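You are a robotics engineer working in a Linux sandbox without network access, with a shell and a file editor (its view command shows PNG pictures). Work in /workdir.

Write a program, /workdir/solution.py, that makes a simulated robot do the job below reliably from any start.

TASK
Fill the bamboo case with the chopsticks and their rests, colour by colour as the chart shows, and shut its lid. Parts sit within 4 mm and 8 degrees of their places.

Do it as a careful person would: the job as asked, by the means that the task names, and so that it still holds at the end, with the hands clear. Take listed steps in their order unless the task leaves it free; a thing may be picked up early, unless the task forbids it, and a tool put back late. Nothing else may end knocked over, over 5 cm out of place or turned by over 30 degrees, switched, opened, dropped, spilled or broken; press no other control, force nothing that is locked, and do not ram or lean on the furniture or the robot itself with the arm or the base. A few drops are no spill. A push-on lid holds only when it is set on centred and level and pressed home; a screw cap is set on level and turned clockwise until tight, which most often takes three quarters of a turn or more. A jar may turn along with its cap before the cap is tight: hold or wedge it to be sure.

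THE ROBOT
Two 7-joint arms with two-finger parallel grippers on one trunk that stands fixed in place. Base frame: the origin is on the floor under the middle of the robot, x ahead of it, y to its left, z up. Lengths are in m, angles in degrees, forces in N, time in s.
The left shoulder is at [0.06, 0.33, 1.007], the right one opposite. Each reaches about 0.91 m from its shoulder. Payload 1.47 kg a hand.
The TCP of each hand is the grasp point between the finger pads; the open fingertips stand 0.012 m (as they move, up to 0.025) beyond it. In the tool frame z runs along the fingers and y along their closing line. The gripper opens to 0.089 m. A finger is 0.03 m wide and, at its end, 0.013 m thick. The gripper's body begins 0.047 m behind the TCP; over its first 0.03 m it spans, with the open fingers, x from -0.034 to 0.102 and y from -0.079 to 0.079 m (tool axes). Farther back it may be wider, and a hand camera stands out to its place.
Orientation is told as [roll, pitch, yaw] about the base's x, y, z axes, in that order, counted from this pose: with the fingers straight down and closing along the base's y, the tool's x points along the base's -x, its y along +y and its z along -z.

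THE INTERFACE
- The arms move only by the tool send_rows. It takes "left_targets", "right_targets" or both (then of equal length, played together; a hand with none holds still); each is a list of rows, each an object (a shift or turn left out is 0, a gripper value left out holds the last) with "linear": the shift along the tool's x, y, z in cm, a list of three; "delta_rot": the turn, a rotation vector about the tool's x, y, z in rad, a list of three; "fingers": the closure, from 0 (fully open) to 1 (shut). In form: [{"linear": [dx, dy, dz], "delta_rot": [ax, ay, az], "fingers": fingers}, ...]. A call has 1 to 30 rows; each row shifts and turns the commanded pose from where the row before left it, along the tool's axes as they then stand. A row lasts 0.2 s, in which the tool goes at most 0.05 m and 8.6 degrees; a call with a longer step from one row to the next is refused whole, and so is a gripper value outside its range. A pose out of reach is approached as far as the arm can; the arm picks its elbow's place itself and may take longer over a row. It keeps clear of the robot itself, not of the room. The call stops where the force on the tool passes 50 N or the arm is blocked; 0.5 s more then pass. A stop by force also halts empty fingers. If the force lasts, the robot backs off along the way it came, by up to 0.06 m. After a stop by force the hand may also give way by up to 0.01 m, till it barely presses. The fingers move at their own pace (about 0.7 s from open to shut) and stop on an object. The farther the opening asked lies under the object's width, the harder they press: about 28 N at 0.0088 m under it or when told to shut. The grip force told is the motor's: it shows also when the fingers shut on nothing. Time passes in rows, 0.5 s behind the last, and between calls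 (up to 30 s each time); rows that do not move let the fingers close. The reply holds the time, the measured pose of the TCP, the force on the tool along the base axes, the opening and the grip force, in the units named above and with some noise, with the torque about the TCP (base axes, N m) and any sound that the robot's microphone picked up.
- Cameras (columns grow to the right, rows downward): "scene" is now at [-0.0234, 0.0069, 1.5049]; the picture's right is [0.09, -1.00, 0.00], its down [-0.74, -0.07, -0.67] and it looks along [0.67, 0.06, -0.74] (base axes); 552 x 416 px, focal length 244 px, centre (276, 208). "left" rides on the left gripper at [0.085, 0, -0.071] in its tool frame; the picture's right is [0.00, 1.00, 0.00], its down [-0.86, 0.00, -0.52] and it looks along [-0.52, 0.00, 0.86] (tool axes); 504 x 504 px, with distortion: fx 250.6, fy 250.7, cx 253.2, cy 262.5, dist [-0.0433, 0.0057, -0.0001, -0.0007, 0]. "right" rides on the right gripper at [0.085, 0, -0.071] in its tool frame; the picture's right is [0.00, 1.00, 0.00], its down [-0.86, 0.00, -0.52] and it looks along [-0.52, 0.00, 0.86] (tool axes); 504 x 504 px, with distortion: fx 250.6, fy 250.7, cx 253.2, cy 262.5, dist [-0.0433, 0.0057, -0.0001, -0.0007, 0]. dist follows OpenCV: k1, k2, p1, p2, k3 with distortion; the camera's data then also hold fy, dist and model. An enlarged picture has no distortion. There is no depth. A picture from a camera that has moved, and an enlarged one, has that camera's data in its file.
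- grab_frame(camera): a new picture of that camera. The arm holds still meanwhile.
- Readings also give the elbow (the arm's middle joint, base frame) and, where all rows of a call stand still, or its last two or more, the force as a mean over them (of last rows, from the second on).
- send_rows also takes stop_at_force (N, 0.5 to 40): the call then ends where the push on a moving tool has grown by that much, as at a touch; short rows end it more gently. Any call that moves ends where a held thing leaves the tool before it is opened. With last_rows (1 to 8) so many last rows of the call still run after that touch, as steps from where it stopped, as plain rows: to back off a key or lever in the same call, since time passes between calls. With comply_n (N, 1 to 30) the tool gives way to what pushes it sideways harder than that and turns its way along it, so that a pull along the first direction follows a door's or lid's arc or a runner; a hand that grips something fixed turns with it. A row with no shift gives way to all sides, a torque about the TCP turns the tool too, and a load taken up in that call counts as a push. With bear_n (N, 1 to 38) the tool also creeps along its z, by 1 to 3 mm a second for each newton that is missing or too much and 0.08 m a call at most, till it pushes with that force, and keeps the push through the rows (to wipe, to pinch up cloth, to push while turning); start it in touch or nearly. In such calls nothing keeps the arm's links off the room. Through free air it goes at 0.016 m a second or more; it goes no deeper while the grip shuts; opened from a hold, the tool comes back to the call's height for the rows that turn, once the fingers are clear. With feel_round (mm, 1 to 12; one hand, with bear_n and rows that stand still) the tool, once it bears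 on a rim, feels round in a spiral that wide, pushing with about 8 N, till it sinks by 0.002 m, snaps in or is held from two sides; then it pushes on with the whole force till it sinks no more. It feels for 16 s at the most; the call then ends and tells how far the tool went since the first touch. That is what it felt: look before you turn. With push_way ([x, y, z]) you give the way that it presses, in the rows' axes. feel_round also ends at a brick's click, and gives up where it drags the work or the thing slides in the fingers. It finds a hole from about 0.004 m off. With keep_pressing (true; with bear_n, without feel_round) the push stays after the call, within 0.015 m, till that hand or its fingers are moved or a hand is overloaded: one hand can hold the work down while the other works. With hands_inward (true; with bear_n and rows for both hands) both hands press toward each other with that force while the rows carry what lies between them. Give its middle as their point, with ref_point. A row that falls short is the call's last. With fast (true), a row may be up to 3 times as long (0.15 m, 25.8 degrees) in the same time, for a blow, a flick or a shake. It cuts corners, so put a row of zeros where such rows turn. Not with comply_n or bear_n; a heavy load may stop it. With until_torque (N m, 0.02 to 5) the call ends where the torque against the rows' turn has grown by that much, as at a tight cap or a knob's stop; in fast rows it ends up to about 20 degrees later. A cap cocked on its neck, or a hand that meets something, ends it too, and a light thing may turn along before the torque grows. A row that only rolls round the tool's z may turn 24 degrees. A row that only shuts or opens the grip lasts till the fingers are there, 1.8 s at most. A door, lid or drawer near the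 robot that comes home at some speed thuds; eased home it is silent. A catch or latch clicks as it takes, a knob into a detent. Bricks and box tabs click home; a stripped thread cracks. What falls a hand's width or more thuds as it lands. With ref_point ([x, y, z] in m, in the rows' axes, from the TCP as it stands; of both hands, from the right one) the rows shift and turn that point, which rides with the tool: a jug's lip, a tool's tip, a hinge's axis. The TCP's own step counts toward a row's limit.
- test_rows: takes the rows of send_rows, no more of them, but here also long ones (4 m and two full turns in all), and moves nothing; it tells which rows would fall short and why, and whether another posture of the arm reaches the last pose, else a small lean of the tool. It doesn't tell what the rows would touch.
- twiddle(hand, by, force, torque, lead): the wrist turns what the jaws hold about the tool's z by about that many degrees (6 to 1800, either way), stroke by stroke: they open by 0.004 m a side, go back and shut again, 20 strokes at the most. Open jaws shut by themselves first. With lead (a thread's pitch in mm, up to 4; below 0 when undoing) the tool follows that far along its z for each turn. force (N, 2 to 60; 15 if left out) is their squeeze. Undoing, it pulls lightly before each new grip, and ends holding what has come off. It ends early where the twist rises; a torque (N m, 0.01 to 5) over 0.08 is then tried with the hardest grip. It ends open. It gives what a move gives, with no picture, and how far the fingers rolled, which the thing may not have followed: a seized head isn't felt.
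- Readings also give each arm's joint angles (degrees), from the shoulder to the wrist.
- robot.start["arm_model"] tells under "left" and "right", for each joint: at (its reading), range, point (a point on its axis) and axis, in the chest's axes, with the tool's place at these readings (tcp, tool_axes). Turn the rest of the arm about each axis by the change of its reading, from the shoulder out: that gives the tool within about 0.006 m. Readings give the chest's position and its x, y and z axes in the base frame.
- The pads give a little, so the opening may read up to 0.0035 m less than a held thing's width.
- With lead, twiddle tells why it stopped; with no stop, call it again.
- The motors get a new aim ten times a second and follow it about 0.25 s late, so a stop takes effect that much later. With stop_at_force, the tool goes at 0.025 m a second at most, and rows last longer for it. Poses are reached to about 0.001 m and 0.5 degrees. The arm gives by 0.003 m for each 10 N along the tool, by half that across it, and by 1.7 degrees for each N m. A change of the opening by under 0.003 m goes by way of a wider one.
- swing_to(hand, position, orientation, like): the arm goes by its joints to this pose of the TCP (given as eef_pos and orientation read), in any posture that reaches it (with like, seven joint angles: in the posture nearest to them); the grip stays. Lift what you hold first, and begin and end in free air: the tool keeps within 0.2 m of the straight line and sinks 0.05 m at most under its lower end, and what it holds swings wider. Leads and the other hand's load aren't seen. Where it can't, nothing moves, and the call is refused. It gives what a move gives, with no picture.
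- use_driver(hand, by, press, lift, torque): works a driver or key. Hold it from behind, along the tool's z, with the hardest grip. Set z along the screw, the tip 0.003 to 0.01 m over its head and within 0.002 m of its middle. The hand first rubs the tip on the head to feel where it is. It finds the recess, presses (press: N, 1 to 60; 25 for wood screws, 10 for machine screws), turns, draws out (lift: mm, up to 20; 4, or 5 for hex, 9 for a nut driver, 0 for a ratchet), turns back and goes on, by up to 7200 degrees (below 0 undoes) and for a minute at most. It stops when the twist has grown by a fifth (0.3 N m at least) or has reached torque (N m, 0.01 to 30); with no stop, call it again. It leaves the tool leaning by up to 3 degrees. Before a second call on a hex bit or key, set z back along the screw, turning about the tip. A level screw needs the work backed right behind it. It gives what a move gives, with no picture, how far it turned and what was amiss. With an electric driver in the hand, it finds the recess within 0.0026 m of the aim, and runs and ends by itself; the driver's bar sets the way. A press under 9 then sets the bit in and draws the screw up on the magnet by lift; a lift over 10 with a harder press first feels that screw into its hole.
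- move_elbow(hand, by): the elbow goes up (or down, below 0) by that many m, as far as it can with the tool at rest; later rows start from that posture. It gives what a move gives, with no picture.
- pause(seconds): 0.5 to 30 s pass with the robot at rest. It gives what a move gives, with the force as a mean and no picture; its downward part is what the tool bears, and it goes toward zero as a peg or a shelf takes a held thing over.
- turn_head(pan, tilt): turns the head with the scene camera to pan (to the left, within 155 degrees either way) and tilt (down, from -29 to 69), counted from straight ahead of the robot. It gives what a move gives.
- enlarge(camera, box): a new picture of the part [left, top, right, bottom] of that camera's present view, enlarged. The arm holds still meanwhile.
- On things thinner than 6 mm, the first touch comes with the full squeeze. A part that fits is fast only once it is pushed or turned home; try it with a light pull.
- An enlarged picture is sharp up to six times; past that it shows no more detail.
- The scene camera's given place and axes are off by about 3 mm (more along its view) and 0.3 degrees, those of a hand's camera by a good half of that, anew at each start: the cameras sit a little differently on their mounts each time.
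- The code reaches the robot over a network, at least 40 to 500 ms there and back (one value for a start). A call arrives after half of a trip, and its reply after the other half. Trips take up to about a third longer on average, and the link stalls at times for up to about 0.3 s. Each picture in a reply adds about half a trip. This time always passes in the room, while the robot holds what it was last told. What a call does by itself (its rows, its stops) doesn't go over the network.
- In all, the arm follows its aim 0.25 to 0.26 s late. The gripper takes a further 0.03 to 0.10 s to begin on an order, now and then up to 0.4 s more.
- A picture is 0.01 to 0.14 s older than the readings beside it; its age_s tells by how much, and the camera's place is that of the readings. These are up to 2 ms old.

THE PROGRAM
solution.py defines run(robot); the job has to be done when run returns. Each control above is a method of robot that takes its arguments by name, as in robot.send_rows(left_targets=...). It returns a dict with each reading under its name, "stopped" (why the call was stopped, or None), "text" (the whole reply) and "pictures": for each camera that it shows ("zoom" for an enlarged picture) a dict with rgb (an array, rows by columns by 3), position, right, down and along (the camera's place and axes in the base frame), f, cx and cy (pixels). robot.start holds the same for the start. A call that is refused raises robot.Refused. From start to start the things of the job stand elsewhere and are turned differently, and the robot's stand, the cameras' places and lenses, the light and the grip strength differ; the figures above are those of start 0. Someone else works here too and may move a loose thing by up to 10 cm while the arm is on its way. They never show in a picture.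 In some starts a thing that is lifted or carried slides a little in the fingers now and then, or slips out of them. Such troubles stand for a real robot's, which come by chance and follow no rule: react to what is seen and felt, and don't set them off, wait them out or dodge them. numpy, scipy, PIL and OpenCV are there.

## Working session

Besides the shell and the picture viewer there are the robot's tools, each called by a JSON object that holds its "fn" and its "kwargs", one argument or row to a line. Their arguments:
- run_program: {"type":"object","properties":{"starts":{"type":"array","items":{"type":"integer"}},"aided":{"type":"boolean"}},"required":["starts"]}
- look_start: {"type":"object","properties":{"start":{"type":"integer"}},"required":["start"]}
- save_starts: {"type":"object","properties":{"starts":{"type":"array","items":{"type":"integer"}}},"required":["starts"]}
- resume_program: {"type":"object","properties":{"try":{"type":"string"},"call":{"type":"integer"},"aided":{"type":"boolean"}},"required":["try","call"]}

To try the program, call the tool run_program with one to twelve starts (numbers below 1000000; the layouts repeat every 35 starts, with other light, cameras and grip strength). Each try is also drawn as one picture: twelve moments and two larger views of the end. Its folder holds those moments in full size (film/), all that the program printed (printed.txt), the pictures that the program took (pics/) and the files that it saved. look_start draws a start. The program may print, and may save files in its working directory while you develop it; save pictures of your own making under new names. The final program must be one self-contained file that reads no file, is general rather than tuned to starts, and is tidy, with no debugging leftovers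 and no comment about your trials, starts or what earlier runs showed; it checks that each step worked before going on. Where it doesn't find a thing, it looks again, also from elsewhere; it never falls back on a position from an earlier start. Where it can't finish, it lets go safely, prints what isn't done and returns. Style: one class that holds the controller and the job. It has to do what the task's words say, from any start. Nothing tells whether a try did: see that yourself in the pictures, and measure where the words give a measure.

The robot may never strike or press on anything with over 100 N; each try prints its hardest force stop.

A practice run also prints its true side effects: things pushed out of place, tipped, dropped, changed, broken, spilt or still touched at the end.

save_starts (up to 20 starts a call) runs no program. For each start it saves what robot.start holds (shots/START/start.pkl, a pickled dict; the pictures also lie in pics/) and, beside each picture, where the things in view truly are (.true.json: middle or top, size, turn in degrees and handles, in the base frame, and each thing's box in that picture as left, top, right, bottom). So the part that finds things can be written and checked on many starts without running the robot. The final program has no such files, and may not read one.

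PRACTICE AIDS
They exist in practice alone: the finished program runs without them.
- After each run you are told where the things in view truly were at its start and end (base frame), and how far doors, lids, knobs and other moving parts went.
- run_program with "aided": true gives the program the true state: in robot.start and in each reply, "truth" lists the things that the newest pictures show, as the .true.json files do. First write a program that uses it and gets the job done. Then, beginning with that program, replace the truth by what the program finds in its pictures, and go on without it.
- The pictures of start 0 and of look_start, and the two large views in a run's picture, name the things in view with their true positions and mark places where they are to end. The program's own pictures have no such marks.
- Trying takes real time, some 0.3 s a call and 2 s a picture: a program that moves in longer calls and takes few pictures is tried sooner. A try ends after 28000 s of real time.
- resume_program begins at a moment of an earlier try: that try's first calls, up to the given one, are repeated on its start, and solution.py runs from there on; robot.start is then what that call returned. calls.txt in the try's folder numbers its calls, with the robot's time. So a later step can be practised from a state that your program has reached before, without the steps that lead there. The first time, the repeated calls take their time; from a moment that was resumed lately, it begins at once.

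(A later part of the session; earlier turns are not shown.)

```bash
cd /workdir; cat src/b_motion.py
```

```text
class CasePacker:
    """Controller and job. A pose is a pair (position, axes) in the base frame."""

    def __init__(self, robot):
        self.robot = robot
        self.reading = robot.start
        chest = np.array(robot.start["chest position"])
        self.shoulder = {h: chest + robot.start["arm_model"][h]["point"][0] for h in HANDS}
        self.aim = {h: self.pose(h) for h in HANDS}
        self.mounts = {camera: np.zeros(6) for camera in ("scene", *HANDS)}
        self.table = None
        self.case = None
        self.lid_angle = LID_OPEN
        self.parts = []
        self.fixtures = []

    # ------------------------------------------------------------------ moving the arms

    def pose(self, hand):
        turned = Rotation.from_euler("xyz", self.reading[hand + "_orientation"], degrees=True)
        return np.array(self.reading[hand + "_eef_pos"]), turned.as_matrix() @ FINGERS_DOWN

    def opening(self, hand):
        return self.reading[hand + "_grip_width"]

    @staticmethod
    def rows(start, path, step, degrees):
        """Rows that lead from the start through the poses of the path."""
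        rows = []
        p, R = start
        for q, S in path:
            spin = rotvec(R.T @ S)
            count = int(max(np.linalg.norm(q - p) / step, np.degrees(np.linalg.norm(spin)) / degrees)) + 1
            for _ in range(count):
                rows.append({"linear": (100 * R.T @ (q - p) / count).tolist(), "delta_rot": (spin / count).tolist()})
                R = R @ cv2.Rodrigues(spin / count)[0]
            p, R = q, S
        return rows

    def move(self, hand, path, step=0.04, opening=None, touch=None):
        """Follows the path. Tells whether the hand came to its end."""
        rows = self.rows(self.aim[hand], path, step, 8.0) + [{"linear": [0.0, 0.0, 0.0]}]
        if opening is not None:
            rows[0]["fingers"] = float(np.clip(1 - opening / FULL_OPENING, 0, 1))
        options = {"stop_at_force": touch} if touch else {}
        for first in range(0, len(rows), 30):
            self.reading = self.robot.send_rows(**{hand + "_targets": rows[first:first + 30]}, **options)
            if self.reading["stopped"]:
                break
        p, R = self.pose(hand)
        arrived = (not self.reading["stopped"] and np.linalg.norm(p - path[-1][0]) < 0.005
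                   and angle_between(R, path[-1][1]) < 2.0)
        self.aim[hand] = path[-1] if arrived else (p, R)
        return arrived

    def creep(self, hand, goal, way, distances, touch=None):
        """Nears the goal in stages, each making up for the slack in the joints that the last one showed."""
        shift, spin = np.zeros(3), np.eye(3)
        for distance in distances:
            station = goal[0] + distance * way
            if not self.move(hand, [(station + shift, spin @ goal[1])], step=0.012, touch=touch if distance < 0.01 else None):
                return False
            p, R = self.pose(hand)
            log('    creep', distance, np.round(1000 * (p - station), 1), np.round(np.degrees(rotvec(R @ goal[1].T)), 2), self.reading[hand + '_contact_force'])
            shift, spin = shift + station - p, goal[1] @ R.T @ spin
        return True

    def glide(self, hand, shift, step=0.01, touch=None):
        p, R = self.aim[hand]
        return self.move(hand, [(p + shift, R)], step=step, touch=touch)

    def set_fingers(self, hand, opening):
        closure = float(np.clip(1 - opening / FULL_OPENING, 0, 1))
        self.reading = self.robot.send_rows(**{hand + "_targets": [{"fingers": closure}]})
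        return self.opening(hand)

    def within_reach(self, hand, path):
        """Asks the robot whether it can follow the path from where the hand stands."""
        keep = np.unique(np.linspace(0, len(path) - 1, min(len(path), 30)).round().astype(int))
        rows = self.rows(self.aim[hand], [path[i] for i in keep], 10.0, 360.0)
        try:
            return "fall short" not in self.robot.test_rows(**{hand + "_targets": rows})["text"]
        except self.robot.Refused:
            return False

    # ------------------------------------------------------------------ what the arms can do

    def posture(self, hand, pose):
        """Wrist and elbow of the arm with its elbow up, and the strain (0 is easy) of that posture."""
        p, R = pose
        shoulder, z = self.shoulder[hand], R[:, 2]
        crown = p - WRIST_BACK * z
        forearm = crown - shoulder
        for i in range(3):
            inward = -unit(forearm - (forearm @ z) * z)
            wrist = crown + WRIST_OFFSET * inward
            span = np.linalg.norm(wrist - shoulder)
            if i == 0:
                stretch = span
                if stretch > 0.638 or stretch < 0.2:
                    return None
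            along = (wrist - shoulder) / span
            above = unit(UP - along[2] * along)
            x = min((span ** 2 + UPPER_ARM ** 2 - FOREARM ** 2) / (2 * span), UPPER_ARM)
            rise = np.sqrt(UPPER_ARM ** 2 - x ** 2)
            slope = np.arctan2(rise, span - x) + FOREARM_KINK
            forearm = np.cos(slope) * along - np.sin(slope) * above
        bend = np.degrees(np.arccos(np.clip(forearm @ z, -1, 1)))
        twist = np.degrees(np.arccos(np.clip(inward @ R[:, 0], -1, 1)))
        if bend < 18 or twist < 22 or inward @ (crown - shoulder) > 0:
            return None
        strain = max(0, stretch - 0.61) / 0.03 + max(0, 50 - twist) / 25 + max(0, 30 - bend) / 12
        return Record(crown=crown, wrist=wrist, elbow=shoulder + x * along + rise * above, strain=strain)

    def heading(self, hand, pose):
        """The tool's lean (a rotation vector) and its yaw, unwrapped so that the last joint can follow."""
        p, R = pose
        axis = np.cross(-UP, R[:, 2])
        lean = unit(axis) * np.arctan2(np.linalg.norm(axis), -R[2, 2])
        x = cv2.Rodrigues(-lean)[0] @ R[:, 0]
        reach = p - WRIST_BACK * R[:, 2] - self.shoulder[hand]
        bearing = np.degrees(np.arctan2(reach[1], reach[0]))
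        return lean, bearing + (np.degrees(np.arctan2(-x[1], -x[0])) - bearing) % 360

    def blend(self, hand, a, b):
        """Poses from a to b, turning the way that keeps the last joint off its ends."""
        (lean_a, yaw_a), (lean_b, yaw_b) = self.heading(hand, a), self.heading(hand, b)
        turning = abs(yaw_b - yaw_a) + np.degrees(np.linalg.norm(lean_b - lean_a))
        count = int(max(np.linalg.norm(b[0] - a[0]) / 0.03, turning / 7.5)) + 1
        return [(a[0] + t * (b[0] - a[0]),
                 cv2.Rodrigues(lean_a + t * (lean_b - lean_a))[0] @ turn("z", yaw_a + t * (yaw_b - yaw_a)) @ FINGERS_DOWN)
                for t in np.arange(1, count + 1) / count]

    # ------------------------------------------------------------------ what stands in the way

    def from_case(self, points):
        p, R = self.case
        return p + np.asarray(points, float) @ R.T

    def to_case(self, points):
        p, R = self.case
        return (np.asarray(points, float) - p) @ R

    @staticmethod
    def lid_point(u, radius, depth, degrees):
        """A point of the lid in the case's axes; depth counts from its inner face outward."""
        c, s = np.cos(np.radians(degrees)), np.sin(np.radians(degrees))
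        return np.stack(np.broadcast_arrays(u, HINGE_V - radius * c + depth * s, HINGE_Z + radius * s + depth * c), -1)

    @staticmethod
    def balls(points, radius):
        points = np.asarray(points).reshape(-1, 3)
        return np.column_stack([points, np.broadcast_to(radius, len(points))])

    def part_balls(self, part, pose=None):
        p, R = pose or part.pose
        if part.kind == "chopstick":
            x = np.linspace(-STICK_HALF + 0.002, STICK_HALF - 0.002, 56)
            return self.balls(p + x[:, None] * R[:, 0], stick_radius(x))
        grid = np.array(list(product(np.linspace(-1, 1, 9), (-1, 0, 1), (-1, 0, 1))))
        return self.balls(p + (grid * (REST_HALF - 0.002)) @ R.T, 0.002)

    def lid_balls(self, degrees, step=0.008):
        r = LID_THICK / 2
        u, radius = np.meshgrid(line([r - HALF_U], [HALF_U - r], step), line([r], [LID_LENGTH - r], step))
        return self.balls(self.from_case(self.lid_point(u, radius, r, degrees)), r)

    def obstacles(self, without=None, lid=True):
        """Everything known on the table, as balls (x, y, z, radius)."""
        r = 0.001
        bars = [(side * (HALF_U - WALL / 2), RIM) for side in (-1, 1)]
        bars += [(DIVIDER_U, DIVIDER_TOP)] + [(u, TEETH_TOP) for u in RAILS_U]
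        edges = [line((u + e, -HALF_V, top - r), (u + e, HALF_V, top - r), 0.004) for u, top in bars for e in (-0.002, 0.002)]
        edges += [line((-HALF_U, side * v, RIM - r), (HALF_U, side * v, RIM - r), 0.004)
                  for side in (-1, 1) for v in (HALF_V - r, HALF_V - WALL + r)]
        balls = [self.balls(self.from_case(np.vstack(edges)), r)] + self.fixtures
        balls += [self.part_balls(part) for part in self.parts if part is not without and part.pose]
        return np.vstack(balls + ([self.lid_balls(self.lid_angle)] if lid else []))

    def ground(self, points):
        """The height of the table, or of the case's floor, under the points."""
        u, v, _ = self.to_case(points).T
        inside = (abs(u) < HALF_U) & (abs(v) < HALF_V)
        return self.table + np.where(inside, np.where(u < DIVIDER_U, POCKET_TOP, FLOOR), 0.0)

    @staticmethod
    def finger_distance(local, opening):
        """Distances of points, given in tool axes, from the two fingers."""
        tip = fingertip(opening)
        folded = np.column_stack([abs(local[:, :2]), local[:, 2]])
        thickness = 0.010 + np.clip(0.25 * (tip - local[:, 2]), 0, 0.0033)
        high = np.column_stack(np.broadcast_arrays(0.0155, opening / 2 + thickness, tip))
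        return box_distance(folded, np.array([-1, opening / 2, -0.05]), high)

    def clearance(self, hand, pose, opening, balls, load=None):
        """The least room round the fingers, the load (a segment in tool axes) and, less a margin, the arm."""
        p, R = pose
        arm = self.posture(hand, pose)
        if arm is None:
            return -1.0
        tip = fingertip(opening)
        corners = np.array([(x, y * (opening / 2 + 0.010), tip) for x in (-0.0145, 0.0145) for y in (-1, 1)]) @ R.T + p
        room = (corners[:, 2] - self.ground(corners)).min() + 0.001
        boxes = np.vstack([HAND_BOXES, [-0.014, 0.014, -opening / 2 - 0.039, opening / 2 + 0.039, -0.05, tip - 0.038]])
        low, high = boxes[:, ::2], boxes[:, 1::2]
        room = min(room, p[2] + np.minimum(low * R[2], high * R[2]).sum(1).min() - self.table - 0.012)
        local = (balls[:, :3] - p) @ R
        near = (local[:, 0] ** 2 + local[:, 1] ** 2 < 0.17 ** 2) & (local[:, 2] < 0.1)
        if near.any():
            points, radii = local[near], balls[near, 3]
            room = min(room, (self.finger_distance(points, opening) - radii).min())
            back = points[:, 2] < 0.02
            if back.any():
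                room = min(room, (box_distance(points[back, None], low, high).min(1) - radii[back]).min() - 0.005)
            if load is not None:
                room = min(room, (segment_distance(points, load[0], load[1]) - radii).min() - load[2])
        tall = balls[balls[:, 2] > min(arm.crown[2], arm.wrist[2]) - 0.13]
        if len(tall):
            links = ((arm.crown, arm.crown - 0.02 * R[:, 2], 0.062), (arm.crown, arm.wrist, 0.062), (arm.wrist, arm.elbow, 0.07))
            room = min([room] + [(segment_distance(tall[:, :3], a, b) - tall[:, 3]).min() - r - 0.008 for a, b, r in links])
        return min(room, min(arm.crown[2], arm.wrist[2]) - self.table - 0.1)

    def route(self, hand, start, goal, opening, balls, load=None):
        """A short and free path between two poses, or None."""
        def room(pose):
            return self.clearance(hand, pose, opening, balls, load)

        def free(a, b):
            path = self.blend(hand, a, b)
            return all(room(pose) >= need for pose in path[2::4] + path[::4] + path[1::2])

        need = max(-0.004, min(0.012, room(start) - 0.002, room(goal) - 0.002))
        direct = self.blend(hand, start, goal)
        if free(start, goal):
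            return direct
        nodes = [start, goal]
        for p, R in (start, direct[len(direct) // 2], goal):
            home = unit((self.shoulder[hand] - p) * [1, 1, 0])
            turns = [R, start[1], goal[1]] + [turn("z", self.heading(hand, (p, R))[1]) @ FINGERS_DOWN]
            for way, rise, pull, S in product((UP, -R[:, 2]), (0.0, 0.05, 0.11, 0.19), (0.0, 0.07, 0.16), turns):
                via = p + rise * way + pull * home, S
                fresh = all(np.linalg.norm(via[0] - q) > 0.02 or angle_between(S, T) > 10 for q, T in nodes)
                if fresh and via[0][2] >= min(start[0][2], goal[0][2]) - 0.01 and room(via) >= need + 0.003:
                    nodes.append(via)
        places = np.array([np.r_[p, 0.1 * lean, 0.001 * yaw] for p, R in nodes for lean, yaw in [self.heading(hand, (p, R))]])
        lengths = np.linalg.norm(places[:, None] - places, axis=2) + 0.02
        checked = set()
        lengths[0, 1] = lengths[1, 0] = np.inf
        for _ in range(1500):
            before = dijkstra(lengths, indices=1, return_predecessors=True)[1]
            if before[0] < 0:
                break
            chain = [0]
            while chain[-1] != 1:
                chain.append(before[chain[-1]])
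            for i, k in zip(chain, chain[1:]):
                if (i, k) not in checked and not free(nodes[i], nodes[k]):
                    lengths[i, k] = lengths[k, i] = np.inf
                    break
                checked.add((i, k))
            else:
                return [pose for i, k in zip(chain, chain[1:]) for pose in self.blend(hand, nodes[i], nodes[k])]
        return None

    def travel(self, hand, goal, opening=None, part=None):
        """Takes the hand, with the part that it holds, round the obstacles to the goal."""
        width = self.opening(hand) if opening is None else max(opening, self.opening(hand))
        path = self.route(hand, self.aim[hand], goal, width, self.obstacles(without=part),
                          self.load(part, part.in_hand) if part else None)
        return path is not None and self.move(hand, path, opening=opening)

    def parking(self, hand):
        spot = np.array([0.33, self.shoulder[hand][1] + 0.23 * HANDS[hand], self.table + 0.31])
        return spot, turn("z", 180.0) @ FINGERS_DOWN

    def park(self, hand):
        goal = self.parking(hand)
        if np.linalg.norm(self.aim[hand][0] - goal[0]) > 0.02:
            self.travel(hand, goal)

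    def unfold(self, hand):
        """The first move: to the side, while the last joint turns toward the middle of its range."""
        (p, R), (q, S) = self.aim[hand], self.parking(hand)
        yaw = self.heading(hand, (p, R))[1]
        joint = HANDS[hand] * self.reading[hand + "_joint angles"][6]
        start = yaw + 360 * round((joint + 180 - yaw) / 360)
        path = [(p + min(1.0, 1.5 * t) * (q - p), turn("z", t * (180 - start)) @ R) for t in np.linspace(0.04, 1, 25)]
        self.move(hand, path + [(q, S)])

    def viewpoints(self, hand, target, distance):
        """Free poses from which the hand's camera looks at the target."""
        balls, poses = self.obstacles(), []
        for (lean, bearing), yaw in product([(0, 0)] + list(product((20, 40), range(0, 360, 45))), range(0, 360, 30)):
            sight = turn("z", bearing) @ turn("y", lean) @ turn("z", yaw - bearing) @ FINGERS_DOWN
            R = sight @ turn("y", 21)
            pose = target - distance * sight[:, 2] - R @ HAND_CAMERA, R
            arm = self.posture(hand, pose)
            if arm and arm.strain < 0.7 and self.clearance(hand, pose, self.opening(hand), balls) > 0.025:
                poses.append(pose)
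        return poses
```

```bash
cd /workdir; cat src/c_plan.py src/d_act.py src/e_lid.py
```

```text
    # ------------------------------------------------------------------ choosing grips

    @staticmethod
    def load(part, in_hand):
        """The held part as a thick segment in tool axes."""
        p, R = in_hand
        half, radius = (STICK_HALF, BUTT_RADIUS) if part.kind == "chopstick" else (0.016, 0.012)
        return p - half * R[:, 0], p + half * R[:, 0], radius

    @staticmethod
    def grips(part):
        """Ways to hold the part: the tool's pose in the part's axes, the width there, and a cost."""
        stick = part.kind == "chopstick"
        spots = (-0.045, -0.025, 0.0, 0.025, 0.045) if stick else (0.0,)
        grips = []
        for side, spot, pitch in product((0, 180), spots, (0, -10, 10, -20, 20, -30, 30)):
            R = turn("y", pitch) @ turn("z", side) @ FINGERS_DOWN
            slant = abs(np.sin(np.radians(pitch)))
            width = 2 * float(stick_radius(spot)) if stick else 2 * REST_HALF[1]
            depth = 0.0038 + 0.003 * slant if stick else 0.0015
            tips = np.array([spot + (0 if stick else -0.012 * R[0, 2]), 0, 0.014 * slant - depth])
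            cost = (pitch / 18) ** 2 + (((spot - 0.01) / 0.045) ** 2 if stick else 0)
            grips.append(Record(pose=(tips - fingertip(width) * R[:, 2], R), width=width, cost=cost))
        return sorted(grips, key=lambda grip: grip.cost)

    @staticmethod
    def hand_pose(part_pose, grip, roll=0.0):
        (p, R), (q, S) = part_pose, grip.pose
        R = R @ turn("x", roll)
        return p + R @ q, R @ S

    @staticmethod
    def backed(pose, distance, rise=0.0):
        return pose[0] - distance * pose[1][:, 2] + rise * UP, pose[1]

    def best_pick(self, hand, part, grip, balls):
        """The easiest way to take the part with this grip: a round stick may be taken at any roll."""
        best = None
        for roll in (0, -10, 10, -20, 20, -27, 27, -34, 34, -41, 41) if part.kind == "chopstick" else (0,):
            cost = (roll / 20) ** 2
            pose = self.hand_pose(part.pose, grip, roll)
            lifted = self.backed(pose, 0.0, 0.012)
            stations = [pose, lifted, self.backed(lifted, 0.04), self.backed(pose, 0.06)]
            arms = [self.posture(hand, station) for station in stations]
            if None in arms or (best and cost + arms[0].strain >= best.cost):
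                continue
            for gap, price in ((0.010, 0.0), (0.006, 0.7), (0.0035, 2.5)):
                opening = grip.width + gap
                room = self.clearance(hand, pose, opening, balls)
                if room > 0.0008:
                    room = min([room] + [self.clearance(hand, station, opening, balls) for station in stations[1:]])
                total = cost + price + arms[0].strain + max(0, 0.003 - room) / 0.001
                if room > 0.0008 and (best is None or total < best.cost):
                    best = Record(roll=roll, opening=opening, cost=total)
                if room > 0.003:
                    break
        return best

    def best_drop(self, hand, part, grip, seat, balls):
        """The gentlest way to let the part go at its seat: its roll there, and its height over the seat."""
        stick = part.kind == "chopstick"
        rolls = (0, -7, 7, -14, 14, -21, 21, -28, 28) if stick else (0, -4, 4, -8, 8, -11, 11)
        heights = (0.001, 0.0025, 0.004, 0.0055, 0.007) if stick else (0.0,)
        opening = grip.width + 0.0035
        best = None
        for flip, roll in product((0,) if stick else (0, 180), rolls):
            cost = (roll / (25 if stick else 4)) ** 2
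            base = seat[0] + (0 if stick else REST_HALF[1] * abs(np.sin(np.radians(roll)))) * UP
            pose = self.hand_pose((base, seat[1] @ turn("z", flip)), grip, roll)
            arms = [self.posture(hand, station) for station in (pose, self.backed(pose, 0, 0.03), self.backed(pose, 0.05))]
            if None in arms:
                continue
            for height in heights:
                total = cost + arms[0].strain + height / 0.002
                if best and total >= best.cost:
                    break
                room = self.clearance(hand, self.backed(pose, 0, height), opening, balls)
                total += max(0, 0.002 - room) / 0.0005
                if room > 0.0002 and (best is None or total < best.cost):
                    best = Record(pose=(base + height * UP, seat[1] @ turn("z", flip)), roll=roll, cost=total)
        return best

    def plan_transfer(self, part, seat, hands=tuple(HANDS)):
        """Plans, best first, that take the part to the seat with one hand."""
        balls = self.obstacles(without=part)
        plans = []
        for grip, hand in product(self.grips(part), hands):
            if len(plans) > 2 and grip.cost + 0.5 >= sorted(plan.cost for plan in plans)[2]:
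                break
            pick = self.best_pick(hand, part, grip, balls)
            drop = pick and self.best_drop(hand, part, grip, seat, balls)
            if drop:
                plans.append(Record(hand=hand, grip=grip, pick=pick, drop=drop, cost=grip.cost + pick.cost + drop.cost))
        return sorted(plans, key=lambda plan: plan.cost)

    def seat(self, kind, row, side=0):
        """Where a part belongs. Row 0 is at the hinge; side tells a pair's two slots apart."""
        v = (2 - row) * ROW_PITCH + side * PAIR_HALF
        place = (STICK_U, v, STICK_Z) if kind == "chopstick" else (POCKET_U, v, FLOOR + REST_HALF[2])
        return self.from_case(place), self.case[1]

    # ------------------------------------------------------------------ taking and putting down

    def take(self, part, plan):
        hand, grip = plan.hand, plan.grip
        pose = self.hand_pose(part.pose, grip, plan.pick.roll)
        if not self.travel(hand, self.backed(pose, 0.05), opening=plan.pick.opening):
            return False
        self.creep(hand, pose, -pose[1][:, 2], (0.024, 0.012, 0.005, 0.0), touch=5)
        log('  at grip', np.round(1000 * (self.pose(hand)[0] - pose[0]), 1), self.reading['stopped'], self.reading[hand + '_contact_force'], self.opening(hand))
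        width = self.set_fingers(hand, 0.0)
        log('  gripped', width, 'of %.4f' % grip.width, self.reading[hand + '_finger_force'], self.reading[hand + '_contact_force'])
        p, R = self.pose(hand)
        rolled = part.pose[1] @ turn("x", plan.pick.roll)
        part.in_hand = R.T @ (part.pose[0] - p), R.T @ rolled
        lifted = self.backed(self.aim[hand], 0.0, 0.012)
        self.move(hand, [lifted], step=0.006)
        self.move(hand, [self.backed(lifted, 0.04)], step=0.02)
        log('  lifted', self.opening(hand), self.reading[hand + '_contact_force'])
        return self.opening(hand) > 0.001

    def put(self, part, plan):
        hand = plan.hand
        (p, R), (q, S) = plan.drop.pose, part.in_hand
        R = R @ turn("x", plan.drop.roll) @ S.T
        pose = p - R @ q, R
        if not self.travel(hand, self.backed(pose, 0.0, 0.03), part=part):
            return False
        self.debug_held(part, hand)
        self.creep(hand, pose, UP, (0.02, 0.012, 0.007, 0.003, 0.0), touch=3)
        log('  at drop', np.round(1000 * (self.pose(hand)[0] - pose[0]), 1), self.reading['stopped'], self.reading[hand + '_contact_force'], self.opening(hand))
        self.set_fingers(hand, plan.grip.width + 0.0035)
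        log('  opened', self.opening(hand), self.reading[hand + '_contact_force'], sound(self.reading))
        self.move(hand, [self.backed(self.aim[hand], 0.05)], step=0.015)
        part.pose = plan.drop.pose
        return True

    # ------------------------------------------------------------------ the lid

    def straddle(self, way, degrees, slant, skew, reach):
        """The hand's pose and opening with a side edge of the lid loosely between its fingers."""
        origin = self.from_case(self.lid_point(way.side * HALF_U, way.radius, LID_THICK / 2, degrees))
        inward, radial, normal = (self.case[1] @ v for v in (
            [-way.side, 0, 0], turn("x", -degrees) @ [0, -1, 0], turn("x", -degrees) @ UP))
        c, s = np.cos(np.radians(slant)), np.sin(np.radians(slant))
        opening = (LID_THICK + 0.008 + reach * abs(s) / c) / c
        y, ahead = s * inward + c * normal, c * inward - s * normal
        z = np.cos(np.radians(skew)) * ahead - np.sin(np.radians(skew)) * radial
        x = np.cross(y, z)
        corner = origin + (reach + opening / 2 * abs(s)) * inward - reach * s / c / 2 * normal
        p = corner - fingertip(opening) * z - 0.0155 * np.tanh(20 * x @ ahead) * x
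        return (p, np.stack([way.facing * x, way.facing * y, z], 1)), opening

    def lid_stations(self, way):
        """Lid angle, hand pose and opening, from the open lid to just short of shut."""
        stations = []
        last = np.degrees((0.003 + LID_REACH / np.cos(np.radians(WEDGE)) / np.sin(np.radians(WEDGE))) / way.radius)
        for degrees in np.linspace(self.lid_angle, last, 30):
            t = np.clip((LID_OPEN - degrees) / 95, 0, 1)
            slant, skew = way.slant + t * (WEDGE - way.slant), way.skew + t * (way.last_skew - way.skew)
            stations.append((degrees, *self.straddle(way, degrees, slant, skew, LID_REACH)))
        return stations

    def lid_ways(self):
        balls = self.obstacles(lid=False)
        ways = []
        for hand, side, facing, radius, slant, skew, last_skew in product(
                HANDS, (-1, 1), (-1, 1), (0.18, 0.14), (0, -25, -40, -55), (0, 25, 50), (0, -30, 30)):
            way = Record(hand=hand, side=side, facing=facing, radius=radius, slant=slant, skew=skew, last_skew=last_skew)
            first = self.straddle(way, self.lid_angle, slant, skew, LID_REACH)[0]
            if self.posture(hand, first) is None:
                continue
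            stations = self.lid_stations(way)[::-3]
            arms = [self.posture(hand, pose) for _, pose, _ in stations] + [self.posture(hand, self.backed(first, 0.04))]
            if None not in arms:
                way.cost = max(arm.strain for arm in arms) + (slant / 50) ** 2 + (skew / 60) ** 2 + (last_skew / 40) ** 2 + (0.18 - radius) / 0.06
                ways.append(way)
        for way in sorted(ways, key=lambda way: way.cost):
            stations = self.lid_stations(way)
            if all(self.clearance(way.hand, pose, opening, balls) > 0.001 for _, pose, opening in stations):
                yield way, stations

    def shut_lid(self):
        for way, stations in self.lid_ways():
            hand, (_, first, opening) = way.hand, stations[0]
            log('lid', way)
            self.park("left" if hand == "right" else "right")
            if not self.travel(hand, self.backed(first, 0.045), opening=opening):
                continue
            self.move(hand, [first], step=0.01, touch=4)
            log('  in', self.reading['stopped'], self.reading[hand + '_contact_force'])
            for k in range(0, 30, 5):
                for _, pose, opening in stations[k:k + 5]:
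                    pass
                rows = []
                for _, pose, opening in stations[k:k + 5]:
                    r = self.rows(self.aim[hand], [pose], 0.03, 8.0); self.aim[hand] = pose
                    r[0]['fingers'] = float(1 - opening / FULL_OPENING); rows += r
                self.reading = self.robot.send_rows(**{hand + '_targets': rows})
                log('  arc %.0f' % stations[k + 4][0], np.round(1000 * (self.pose(hand)[0] - pose[0]), 1), self.reading['stopped'], self.reading[hand + '_contact_force'], self.opening(hand), '%.4f' % opening, sound(self.reading))
            self.robot.grab_frame(camera='scene')
            out = self.case[1] @ [way.side * np.sin(np.radians(WEDGE)), 0, -np.cos(np.radians(WEDGE))]
            for k in range(7):
                self.glide(hand, 0.002 * out, step=0.001)
                log('  out', np.round(1000 * (self.pose(hand)[0] - self.aim[hand][0]), 1), self.reading['stopped'], self.reading[hand + '_contact_force'], sound(self.reading))
            self.move(hand, [self.backed(self.aim[hand], 0.06)], step=0.02)
            log('  off', sound(self.reading))
            self.lid_angle = 0.0
            return
```

```bash
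cd /workdir; cat src/f_see.py; cat dev_head.py dev_a.py offline.py t_cal.py mm.py
```

```text
    # ------------------------------------------------------------------ pictures

    def picture(self, camera, data):
        """A picture with its camera's data and, for each pixel, how like wood and each colour it is."""
        rgb = cv2.GaussianBlur(np.asarray(data["rgb"], np.float32), (0, 0), 0.6)
        r, g, b = np.moveaxis(np.log(rgb + 6), 2, 0)
        like = {"wood": r - b, "red": r - g - 0.6 * abs(g - b), "yellow": g - b - 1.2 * abs(r - g),
                "green": 1.5 * (g - np.maximum(r, b)), "blue": b - np.maximum(r, g), "black": -0.7 * np.maximum(r, np.maximum(g, b))}
        return Record(camera=camera, rgb=rgb, like=like, eye=np.array(data["position"], float),
                      axes=np.array([data["right"], data["down"], data["along"]], float).T,
                      focal=np.array([data["f"], data.get("fy", data["f"])]), centre=np.array([data["cx"], data["cy"]]),
                      lens=data.get("dist", [0] * 5), hand=(self.pose(camera), self.opening(camera)) if camera in HANDS else None)

    def snap(self, camera):
        return self.picture(camera, self.robot.grab_frame(camera=camera)["pictures"][camera])

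    def panorama(self, points=None):
        """The scene camera's picture, three times enlarged and made sharp round the points."""
        whole = self.robot.grab_frame(camera="scene")["pictures"]["scene"]
        size = np.array(np.shape(whole["rgb"])[1::-1])
        canvas = cv2.resize(np.asarray(whole["rgb"]), None, fx=3, fy=3, interpolation=cv2.INTER_CUBIC)
        if points is not None:
            pixels, tile = self.project(self.picture("scene", whole), points), size // 3
            low, high = np.clip(pixels.min(0), 0, size - tile), np.clip(pixels.max(0) - tile, 0, size - tile)
            counts = np.ceil(np.maximum(high - low, 0) / (tile - 4)).astype(int) + 1
            for corner in product(*(np.linspace(a, b, n) if n > 1 else [(a + b) / 2] for a, b, n in zip(low, high, counts))):
                box = [int(v) for v in (*corner, *(corner + tile))]
                zoom = self.robot.enlarge(camera="scene", box=box)["pictures"]["zoom"]
                scale = 3 * whole["f"] / zoom["f"]
                shift = [3 * whole[c] - scale * (zoom[c] - 0.5) - 0.5 for c in ("cx", "cy")]
                cv2.warpAffine(np.asarray(zoom["rgb"]), np.column_stack([scale * np.eye(2), shift]), canvas.shape[1::-1],
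                               canvas, cv2.INTER_CUBIC, cv2.BORDER_TRANSPARENT)
        return self.picture("scene", {**whole, "rgb": canvas, **{key: 3 * whole[key] for key in ("f", "cx", "cy")}})

    def station(self, picture):
        """The camera's place and axes, put right by what is known of its mount."""
        mount = self.mounts[picture.camera]
        return picture.eye + picture.axes @ mount[:3], picture.axes @ cv2.Rodrigues(mount[3:])[0]

    def project(self, picture, points):
        eye, axes = self.station(picture)
        local = (np.asarray(points, float) - eye) @ axes
        x, y = np.moveaxis(local[..., :2] / np.maximum(local[..., 2:], 0.01), -1, 0).clip(-2, 2)
        k1, k2, p1, p2, k3 = picture.lens
        r2 = x * x + y * y
        gain = 1 + r2 * (k1 + r2 * (k2 + r2 * k3)) + 2 * (p1 * y + p2 * x)
        return picture.centre + picture.focal * np.stack([x * gain + p2 * r2, y * gain + p1 * r2], -1)

    @staticmethod
    def sample(image, pixels):
        at = np.float32(pixels - 0.5)
        return cv2.remap(image, at[..., 0], at[..., 1], cv2.INTER_LINEAR, borderMode=cv2.BORDER_REPLICATE)

    def in_sight(self, picture, points):
        """Which points lie in the picture, hidden neither by the case and its lid nor by the camera's own hand."""
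        eye = self.station(picture)[0]
        pixels = self.project(picture, points)
        seen = ((pixels > 6) & (pixels < np.array(picture.rgb.shape[1::-1]) - 6)).all(1)
        solids = [(self.case, CASE_BOXES), (self.lid_pose(self.lid_angle), LID_BOXES)]
        if picture.hand:
            pose, opening = picture.hand
            tip, pad = fingertip(opening), opening / 2 + 0.0007
            boxes = [[-0.036, 0.036, -0.07, 0.07, -0.1, -0.045]]
            for side in (-1, 1):
                boxes.append([-0.017, 0.017, *sorted((side * pad, side * (pad + 0.015))), tip - 0.06, tip + 0.001])
                boxes.append([-0.02, 0.02, *sorted((side * (pad + 0.004), side * (pad + 0.05))), -0.05, tip - 0.03])
            solids.append((pose, np.array(boxes)))
        for (p, R), boxes in solids:
            seen &= ~crosses((points - p) @ R, (eye - p) @ R, boxes)
        return seen

    # ------------------------------------------------------------------ outlines
    # An outline is a list of (points, tangents, outward directions, colour inside) in the thing's
    # axes, as seen from an eye that is given in those axes.

    @staticmethod
    def case_outline(eye):
        u, v, bar = HALF_U - WALL, HALF_V - WALL, 0.003
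        ends = [DIVIDER_U + bar, RAILS_U[0] - bar, RAILS_U[0] + bar, RAILS_U[1] - bar, RAILS_U[1] + bar, u]
        rings = [(-HALF_U, HALF_U, -HALF_V, HALF_V, 1, 0.0, (RIM, RIM, None, RIM))]
        rings += [(ends[i], ends[i + 1], -v, v, -1, FLOOR, (RIM, right, RIM, left))
                  for i, left, right in ((0, DIVIDER_TOP, None), (2, None, None), (4, None, RIM))]
        rings += [(POCKET_U - POCKET_HALF[0], POCKET_U + POCKET_HALF[0], row - POCKET_HALF[1], row + POCKET_HALF[1],
                   -1, FLOOR, (POCKET_TOP,) * 4) for row in ROW_PITCH * np.arange(-2, 3)]
        outline = []
        for u0, u1, v0, v1, sense, foot, tops in rings:
            corners = np.array([(u0, v0, 0), (u1, v0, 0), (u1, v1, 0), (u0, v1, 0)])
            for a, b, top in zip(corners, np.roll(corners, -1, 0), tops):
                along = unit(b - a)
                outward = sense * np.cross(along, UP)
                height = foot if (eye - a) @ outward > 0 else top
                if height is not None:
                    outline.append((line(a + 0.005 * along, b - 0.005 * along, 0.012) + height * UP, along, outward, "wood"))
        return outline

    @staticmethod
    def prism_outline(profile, half, eye, colour, step):
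        """The outline of a profile (x, z; counter-clockwise) drawn out along y."""
        corners = np.insert(np.array(profile, float), 1, 0.0, axis=1)
        y = np.array([0.0, 1.0, 0.0])
        sides = np.roll(corners, -1, 0) - corners
        normals = np.cross(y, unit(sides))
        facing = ((eye - corners) * normals).sum(1) > 0
        outline = []
        for i, (a, side, normal) in enumerate(zip(corners, sides, normals)):
            for sign in (-1, 1):
                if facing[i] != (sign * eye[1] > half):
                    outline.append((line(a + 0.12 * side, a + 0.88 * side, step) + sign * half * y, side, normal + sign * y, colour))
            if facing[i] != facing[i - 1]:
                outline.append((line(a - 0.75 * half * y, a + 0.75 * half * y, step), y, normal + normals[i - 1], colour))
        return outline

    def lid_outline(self, eye):
        profile = [(-HALF_U, 0), (HALF_U, 0), (HALF_U, LID_THICK), (-HALF_U, LID_THICK)]
        shift = np.array([0, LID_LENGTH / 2, 0])
        return [(points - shift, *rest) for points, *rest in self.prism_outline(profile, LID_LENGTH / 2, eye + shift, "wood", 0.012)
                if points[:, 1].min() < LID_LENGTH / 2 - 0.001]

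    def part_outline(self, part, eye):
        if part.kind == "rest":
            a, half, h = REST_HALF
            saddle = [(a * t, h - SADDLE * (1 - t * t)) for t in np.linspace(1, -1, 7)]
            return self.prism_outline([(-a, -h), (a, -h)] + saddle, half, eye, part.colour, 0.004)
        x = np.array([1.0, 0.0, 0.0])
        toward = unit(eye * [0, 1, 1])
        across = np.cross(x, toward)
        outline = []
        for first, last, step, colour in ((0.004 - STICK_HALF, BAND_START - 0.004, 0.009, "wood"),
                                          (BAND_START + 0.004, STICK_HALF - 0.004, 0.005, part.colour)):
            axis = line(first * x, last * x, step)
            outline += [(axis + side * stick_radius(axis[:, :1]) * across, x, side * across, colour) for side in (-1, 1)]
        spread = np.linspace(-0.3, 0.3, 3)[:, None] * across
        butt = STICK_HALF * x + BUTT_RADIUS * (spread + np.sign(STICK_HALF - eye[0]) * 0.8 * toward)
        return outline + [(BAND_START * x + BUTT_RADIUS * (spread + toward), across, -x, part.colour),
                          (butt, across, x, part.colour), (POINT_RADIUS * spread - STICK_HALF * x, across, -x, "wood")]

    # ------------------------------------------------------------------ fitting outlines to pictures

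    def edges(self, picture, outline, pose, radius):
        """Seeks the picture's edges within the radius of the outline. Gives the points of the outline that
        are in sight, their image's gradient across the edge, and how many pixels off the edge lies (or nan)."""
        p, R = pose
        eye = self.station(picture)[0]
        pieces = outline((eye - p) @ R)
        local, tangents, outward = (np.vstack([np.broadcast_to(piece[i], piece[0].shape) for piece in pieces]) for i in range(3))
        colours = np.concatenate([[piece[3]] * len(piece[0]) for piece in pieces])
        points = p + local @ R.T
        seen = self.in_sight(picture, points + 0.0015 * unit(eye - points))
        points, tangents, outward, colours = points[seen], tangents[seen] @ R.T, outward[seen] @ R.T, colours[seen]
        if not seen.any():
            return points, points, np.zeros(0)
        pixels = self.project(picture, points)
        motion = (self.project(picture, points[:, None] + 1e-4 * np.eye(3)) - pixels[:, None]) / 1e-4
        along = unit(np.einsum("nk,nkj->nj", tangents, motion))
        normal = along[:, ::-1] * [1, -1]
        normal *= np.sign(np.einsum("nk,nkj,nj->n", outward, motion, normal))[:, None]
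        gradient = np.einsum("nkj,nj->nk", motion, normal)
        steps = np.linspace(-1, 1, 41)
        offsets = np.maximum(radius * np.linalg.norm(gradient, axis=1), 2.0)[:, None] * steps

        def drop(image, span):
            return sum(sign * self.sample(image, pixels[:, None] + (offsets[..., None] - sign * span) * normal[:, None]
                                          + side * along[:, None]) for sign in (-1, 1) for side in (-1, 0, 1)) / 3

        gate = sum(drop(picture.like[colour], 2.0) * (colours == colour)[:, None] for colour in set(colours))
        strength = np.linalg.norm(drop(picture.rgb, 0.8), axis=2) * np.clip((gate - 0.02) / 0.12, 0, 1)
        strength *= np.clip(gate, 0.05, 1) ** (1 if radius > 0.002 else 0)
        best = (np.sqrt(strength) * np.exp(-0.5 * steps ** 2)).argmax(1)[:, None]
        peak, at = (np.take_along_axis(values, best, 1) for values in (strength, offsets))
        weights = np.maximum(strength - 0.6 * peak, 0) * (abs(offsets - at) < 1.5) + 1e-9
        found = (np.take_along_axis(gate, best, 1) > 0.06) & (peak > 0.5) & (abs(steps[best]) < 1)
        return points, gradient, np.where(found[:, 0], (weights * offsets).sum(1) / weights.sum(1), np.nan)

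    def fit(self, pictures, outline, pose, leeway, radii, calibrate=False):
        """Moves the pose, within its leeway (m and rad, own axes), till the outline lies on the pictures' edges.
        Gives the pose and, for each picture, the share of the outline that was found and its number of points."""
        cameras = sorted(self.mounts) if calibrate else []
        leeway = np.r_[leeway, [v for camera in cameras for v in MOUNT_LEEWAY]] + 1e-7
        total = np.r_[np.zeros(6), [v for camera in cameras for v in self.mounts[camera]]]
        for radius in radii:
            p, R = pose
            rows, misses, scales = [], [], []
            for picture in pictures:
                points, gradient, miss = self.edges(picture, outline, pose, radius)
                eye, axes = self.station(picture)
                row = [gradient @ R, np.cross(points - p, gradient) @ R]
                for camera in cameras:
                    row += [-(camera == picture.camera) * v @ axes for v in (gradient, np.cross(points - eye, gradient))]
                found = ~np.isnan(miss)
                rows.append(np.hstack(row)[found])
                misses.append(miss[found])
                scales.append(np.maximum(0.3 * radius * np.linalg.norm(gradient[found], axis=1), 0.5))
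            J, miss, scale = np.vstack(rows) * leeway, np.concatenate(misses), np.concatenate(scales)
            step = np.zeros(len(leeway))
            for widen in (3, 2, 1, 1, 1):
                weight = 1 / ((widen * scale) ** 2 + (miss - J @ step) ** 2)
                step = np.linalg.solve((J.T * weight) @ J + np.eye(len(step)), J.T @ (weight * miss) - total / leeway)
            step *= leeway
            total += step
            pose = p + R @ step[:3], R @ cv2.Rodrigues(step[3:6])[0]
            self.mounts.update(zip(cameras, total[6:].reshape(-1, 6).copy()))
        shares = []
        for picture in pictures:
            _, gradient, miss = self.edges(picture, outline, pose, 0.0015)
            good = abs(miss) < np.maximum(0.0006 * np.linalg.norm(gradient, axis=1), 0.9)
            shares.append((good.sum() / max(len(good), 1), len(good)))
        return pose, np.array(shares)

    def lid_pose(self, degrees):
        """The lid's axes: x along the hinge, y from the free edge to the hinge, z out of its outer face."""
        return self.from_case([0, HINGE_V, HINGE_Z]), self.case[1] @ turn("x", -degrees)


import time
_LOG = open('log.txt', 'w')
def log(*a):
    print(*a, file=_LOG, flush=True)

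def sound(r):
    return [l for l in r['text'].split('\n') if 'sound' in l.lower() or 'thud' in l.lower() or 'hear' in l.lower()]

class Dev(CasePacker):
    def truth(self, cam):
        r = self.robot.grab_frame(camera=cam)
        return r['truth']['things'] if isinstance(r['truth'], dict) else r['truth']
    def find(self, part, things, near):
        name = part.colour + (' chopstick' if part.kind == 'chopstick' else ' chopstick rest')
        c = [t for t in things if t['name'] == name]
        return min(c, key=lambda t: np.linalg.norm(np.array(t['centre']) - near)) if c else None
    def debug_held(self, part, hand):
        T = self.truth(hand); p, R = self.pose(hand); e = p + R @ part.in_hand[0]; ex = (R @ part.in_hand[1])[:, 0]
        t = self.find(part, T, e)
        if t: log('  held: true-exp (case axes)', np.round(1000 * (np.array(t['centre']) - e) @ self.case[1], 1), 'yaw', t['yaw'], '%.1f' % np.degrees(np.arctan2(ex[1], ex[0])), 'tilt', t['tilt'], t['foot_top_z'])

def run(robot):
    j = Dev(robot); j.table = 0.74
    things = robot.start['truth']
    things = things['things'] if isinstance(things, dict) else things
    import json; json.dump(things, open('truth.json', 'w'))
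    for t in things:
        c = np.array(t['centre']); R = turn('z', t['yaw'])
        if 'case' in t['name']: j.case = (np.array([c[0], c[1], 0.74]), R)
        else:
            kind = 'rest' if t['name'].endswith('rest') else 'chopstick'; c[2] = 0.7485 if kind == 'rest' else 0.758
            j.parts.append(Record(kind=kind, colour=t['name'].split()[0], pose=(c, R)))
            if kind == 'chopstick':
                for e in (-1, 1): j.fixtures.append(j.balls(c + line((e * RACK_RAIL, -0.014, 0.003), (e * RACK_RAIL, 0.014, 0.003), 0.004) @ R.T, 0.003))
    log(len(j.parts)); j.unfold('left'); j.unfold('right'); log(j.reading['left_joint angles'], j.reading['right_joint angles'])

import time
_LOG = open('log.txt', 'w')
def log(*a):
    print(*a, file=_LOG, flush=True)

def sound(r):
    return [l for l in r['text'].split('\n') if 'sound' in l.lower() or 'thud' in l.lower() or 'hear' in l.lower()]

class Dev(CasePacker):
    def truth(self, cam):
        r = self.robot.grab_frame(camera=cam)
        return r['truth']['things'] if isinstance(r['truth'], dict) else r['truth']
    def find(self, part, things, near):
        name = part.colour + (' chopstick' if part.kind == 'chopstick' else ' chopstick rest')
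        c = [t for t in things if t['name'] == name]
        return min(c, key=lambda t: np.linalg.norm(np.array(t['centre']) - near)) if c else None
    def debug_held(self, part, hand):
        T = self.truth(hand); p, R = self.pose(hand); e = p + R @ part.in_hand[0]; ex = (R @ part.in_hand[1])[:, 0]
        t = self.find(part, T, e)
        if t: log('  held: true-exp (case axes)', np.round(1000 * (np.array(t['centre']) - e) @ self.case[1], 1), 'yaw', t['yaw'], '%.1f' % np.degrees(np.arctan2(ex[1], ex[0])), 'tilt', t['tilt'], t['foot_top_z'])

def run(robot):
    j = Dev(robot); j.table = 0.74
    things = robot.start['truth']
    things = things['things'] if isinstance(things, dict) else things
    log(things[0])
    for t in things:
        c = np.array(t['centre']); R = turn('z', t['yaw'])
        if 'case' in t['name']: j.case = (np.array([c[0], c[1], 0.74]), R)
        else:
            kind = 'rest' if t['name'].endswith('rest') else 'chopstick'; c[2] = 0.7485 if kind == 'rest' else 0.758
            j.parts.append(Record(kind=kind, colour=t['name'].split()[0], pose=(c, R)))
            if kind == 'chopstick':
                for e in (-1, 1): j.fixtures.append(j.balls(c + line((e * RACK_RAIL, -0.014, 0.003), (e * RACK_RAIL, 0.014, 0.003), 0.004) @ R.T, 0.003))
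    log(len(j.parts)); j.unfold('left'); j.unfold('right'); log(j.reading['left_joint angles'], j.reading['right_joint angles'])
    for row, col in enumerate(COLOURS):
        st = sorted([p for p in j.parts if p.colour == col and p.kind == 'chopstick'], key=lambda p: -p.pose[0][1])
        rs = [p for p in j.parts if p.colour == col and p.kind == 'rest']
        for p, side in zip(st + rs, (1, -1, 0)):
            seat = j.seat(p.kind, row, side); P = j.plan_transfer(p, seat)
            if not P: log(col, side, 'NONE'); continue
            q = P[0]
            log(col, p.kind, side, q.hand, 'cost %.1f pitch %.0f rolls %d %d h %.1f' % (q.cost, np.degrees(np.arcsin(q.grip.pose[1][0, 2])), q.pick.roll, q.drop.roll, 1000 * (q.drop.pose[0][2] - seat[0][2])), 'clock', j.reading['clock'])
            j.park('left' if q.hand == 'right' else 'right')
            ok = j.take(p, q) and j.put(p, q)
            T = j.truth(q.hand); t = j.find(p, T, seat[0])
            log('  ok', ok, t and (np.round(1000 * (np.array(t['centre']) - seat[0]) @ j.case[1], 1), t['yaw'], t['tilt'], t['foot_top_z']))
            if not ok: j.set_fingers(q.hand, 0.03)
            p.pose = seat
    j.shut_lid(); j.park('left'); j.park('right')
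import sys,pickle,json,time,types,glob,numpy as np
np.set_printoptions(suppress=True,linewidth=200,precision=2)
def log(*a): pass
exec(''.join(open(f).read() for f in sorted(glob.glob('/workdir/src/*.py'))))
class Rob: pass
def truth(s):
    T={}
    for c in ['scene','left','right']:
        for t in json.load(open(f'/workdir/shots/{s%35}/pics/000_{c}.true.json'))['things']: T[(t['name'],tuple(t['centre']))]=t
    return [t for t in T.values() if 'yaw' in t and 'lid' not in t['name']]
def make(s):
    r=Rob(); r.start=pickle.load(open(f'/workdir/shots/{s%35}/start.pkl','rb')); j=CasePacker(r); j.table=0.74
    for t in truth(s):
        c=np.array(t['centre']); R=turn('z',t['yaw'])
        if 'case' in t['name']: j.case=(np.array([c[0],c[1],0.74]),R)
        elif t['name'].split()[0] in COLOURS:
            kind='rest' if t['name'].endswith('rest') else 'chopstick'; c[2]=0.7485 if kind=='rest' else 0.758
            j.parts.append(Record(kind=kind,colour=t['name'].split()[0],pose=(c,R)))
            if kind=='chopstick':
                for e in (-1,1): j.fixtures.append(j.balls(c+line((e*RACK_RAIL,-0.014,0.003),(e*RACK_RAIL,0.014,0.003),0.004)@R.T,0.003))
    return j
def yaw(R): return np.degrees(np.arctan2(R[1,0],R[0,0]))
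def pic(j,name,d):
    p=j.picture(name.split('_')[0] if name[0] in 'lr' else 'scene',d); p.hand=d.get('hand'); return p
def pano(j,D):
    w=D['scene']; canvas=cv2.resize(w['rgb'],None,fx=3,fy=3,interpolation=cv2.INTER_CUBIC)
    for k in range(6):
        z=D['tile%d'%k]; sc=3*w['f']/z['f']; sh=[3*w[c]-sc*(z[c]-0.5)-0.5 for c in('cx','cy')]
        cv2.warpAffine(z['rgb'],np.column_stack([sc*np.eye(2),sh]),canvas.shape[1::-1],canvas,cv2.INTER_CUBIC,cv2.BORDER_TRANSPARENT)
    return j.picture('scene',{**w,'rgb':canvas,**{k:3*w[k] for k in('f','cx','cy')}})
def overlay(j,p,outline,pose,size=360,pad=12,radius=0.0015):
    P,g,m=j.edges(p,outline,pose,radius)
    if not len(P): return np.zeros((size,size,3),np.uint8)
    u=j.project(p,P); c=(u.min(0)+u.max(0))/2; sc=size/((u.max(0)-u.min(0)).max()+2*pad)
    im=cv2.warpAffine(p.rgb.astype(np.uint8)[:,:,::-1],np.column_stack([sc*np.eye(2),size/2-sc*(c-0.5)-0.5]),(size,size),flags=cv2.INTER_CUBIC)
    for q,e,gg in zip((u-c)*sc+size/2-0.5,m,g):
        ok=abs(e)<max(0.0006*np.linalg.norm(gg),0.9)
        cv2.circle(im,tuple(np.round(q*16).astype(int)),18,(255,255,0) if ok else (255,0,255),-1,cv2.LINE_AA,4)
    return im
from offline import *
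from mm import m
CASE_LEEWAY=(0.02,0.02,0.01,0,0,0.1)
def cal(s,verbose=True,only=None):
    j=make(s); D=pickle.load(open(f'runs/016_start{s}/data.pkl','rb'))
    S=pano(j,D); P={k:pic(j,k,d) for k,d in D.items() if k[0] in 'lr'}
    C=[P[k] for k in P if 'cal' in k and (only is None or k.startswith(only))]+[S]
    t0=time.time(); j.case=(j.case[0]+[0.004,-0.003,0.002],j.case[1])
    for radii in ((0.012,0.008,0.005),(0.003,0.002,0.0015,0.001,0.001)):
        j.case,sh=j.fit(C,j.case_outline,j.case,CASE_LEEWAY,radii,calibrate=True)
    if verbose:
        print(s,'%.1fs'%(time.time()-t0),j.case[0]*1000,'%.2f'%yaw(j.case[1]),sh[:,0])
        for c in j.mounts: print('   ',c,j.mounts[c][:3]*1000,np.degrees(j.mounts[c][3:]))
    return j,S,P
if __name__=='__main__':
  for s in (54,76,119,133,43):
    j,S,P=cal(s,only='left' if s==43 else None)
    o=[]
    for k,p in P.items():
        if 'cal' in k:
            q,sh=j.fit([p],j.case_outline,j.case,(0.02,0.02,0,0,0,0.1),(0.02,0.012,0.006,0.003,0.0015,0.001)); o.append('%.1f,%.1f,%.2f'%(*(1000*(q[0]-j.case[0])[:2]),yaw(q[1])-yaw(j.case[1])))
    print('    ',' | '.join(o))
    if s==76: m([overlay(j,p,j.case_outline,j.case,500) for p in (P['left_cal0'],P['left_cal1'],P['left_cal3'],P['right_cal0'],P['right_cal2'],S)],3)
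import cv2,numpy as np,sys
def m(fs,n,sc=1.0):
    ims=[cv2.imread(f) if isinstance(f,str) else f for f in fs]; H=max(i.shape[0] for i in ims);W=max(i.shape[1] for i in ims)
    ims=[cv2.copyMakeBorder(i,0,H-i.shape[0],0,W-i.shape[1],0) for i in ims]
    while len(ims)%n: ims.append(ims[0]*0)
    o=np.vstack([np.hstack(ims[i:i+n]) for i in range(0,len(ims),n)])
    cv2.imwrite('/workdir/m.png',cv2.resize(o,None,fx=sc,fy=sc,interpolation=cv2.INTER_AREA) if sc!=1 else o)
if __name__=='__main__': m(sys.argv[3:],int(sys.argv[1]),float(sys.argv[2]))
```

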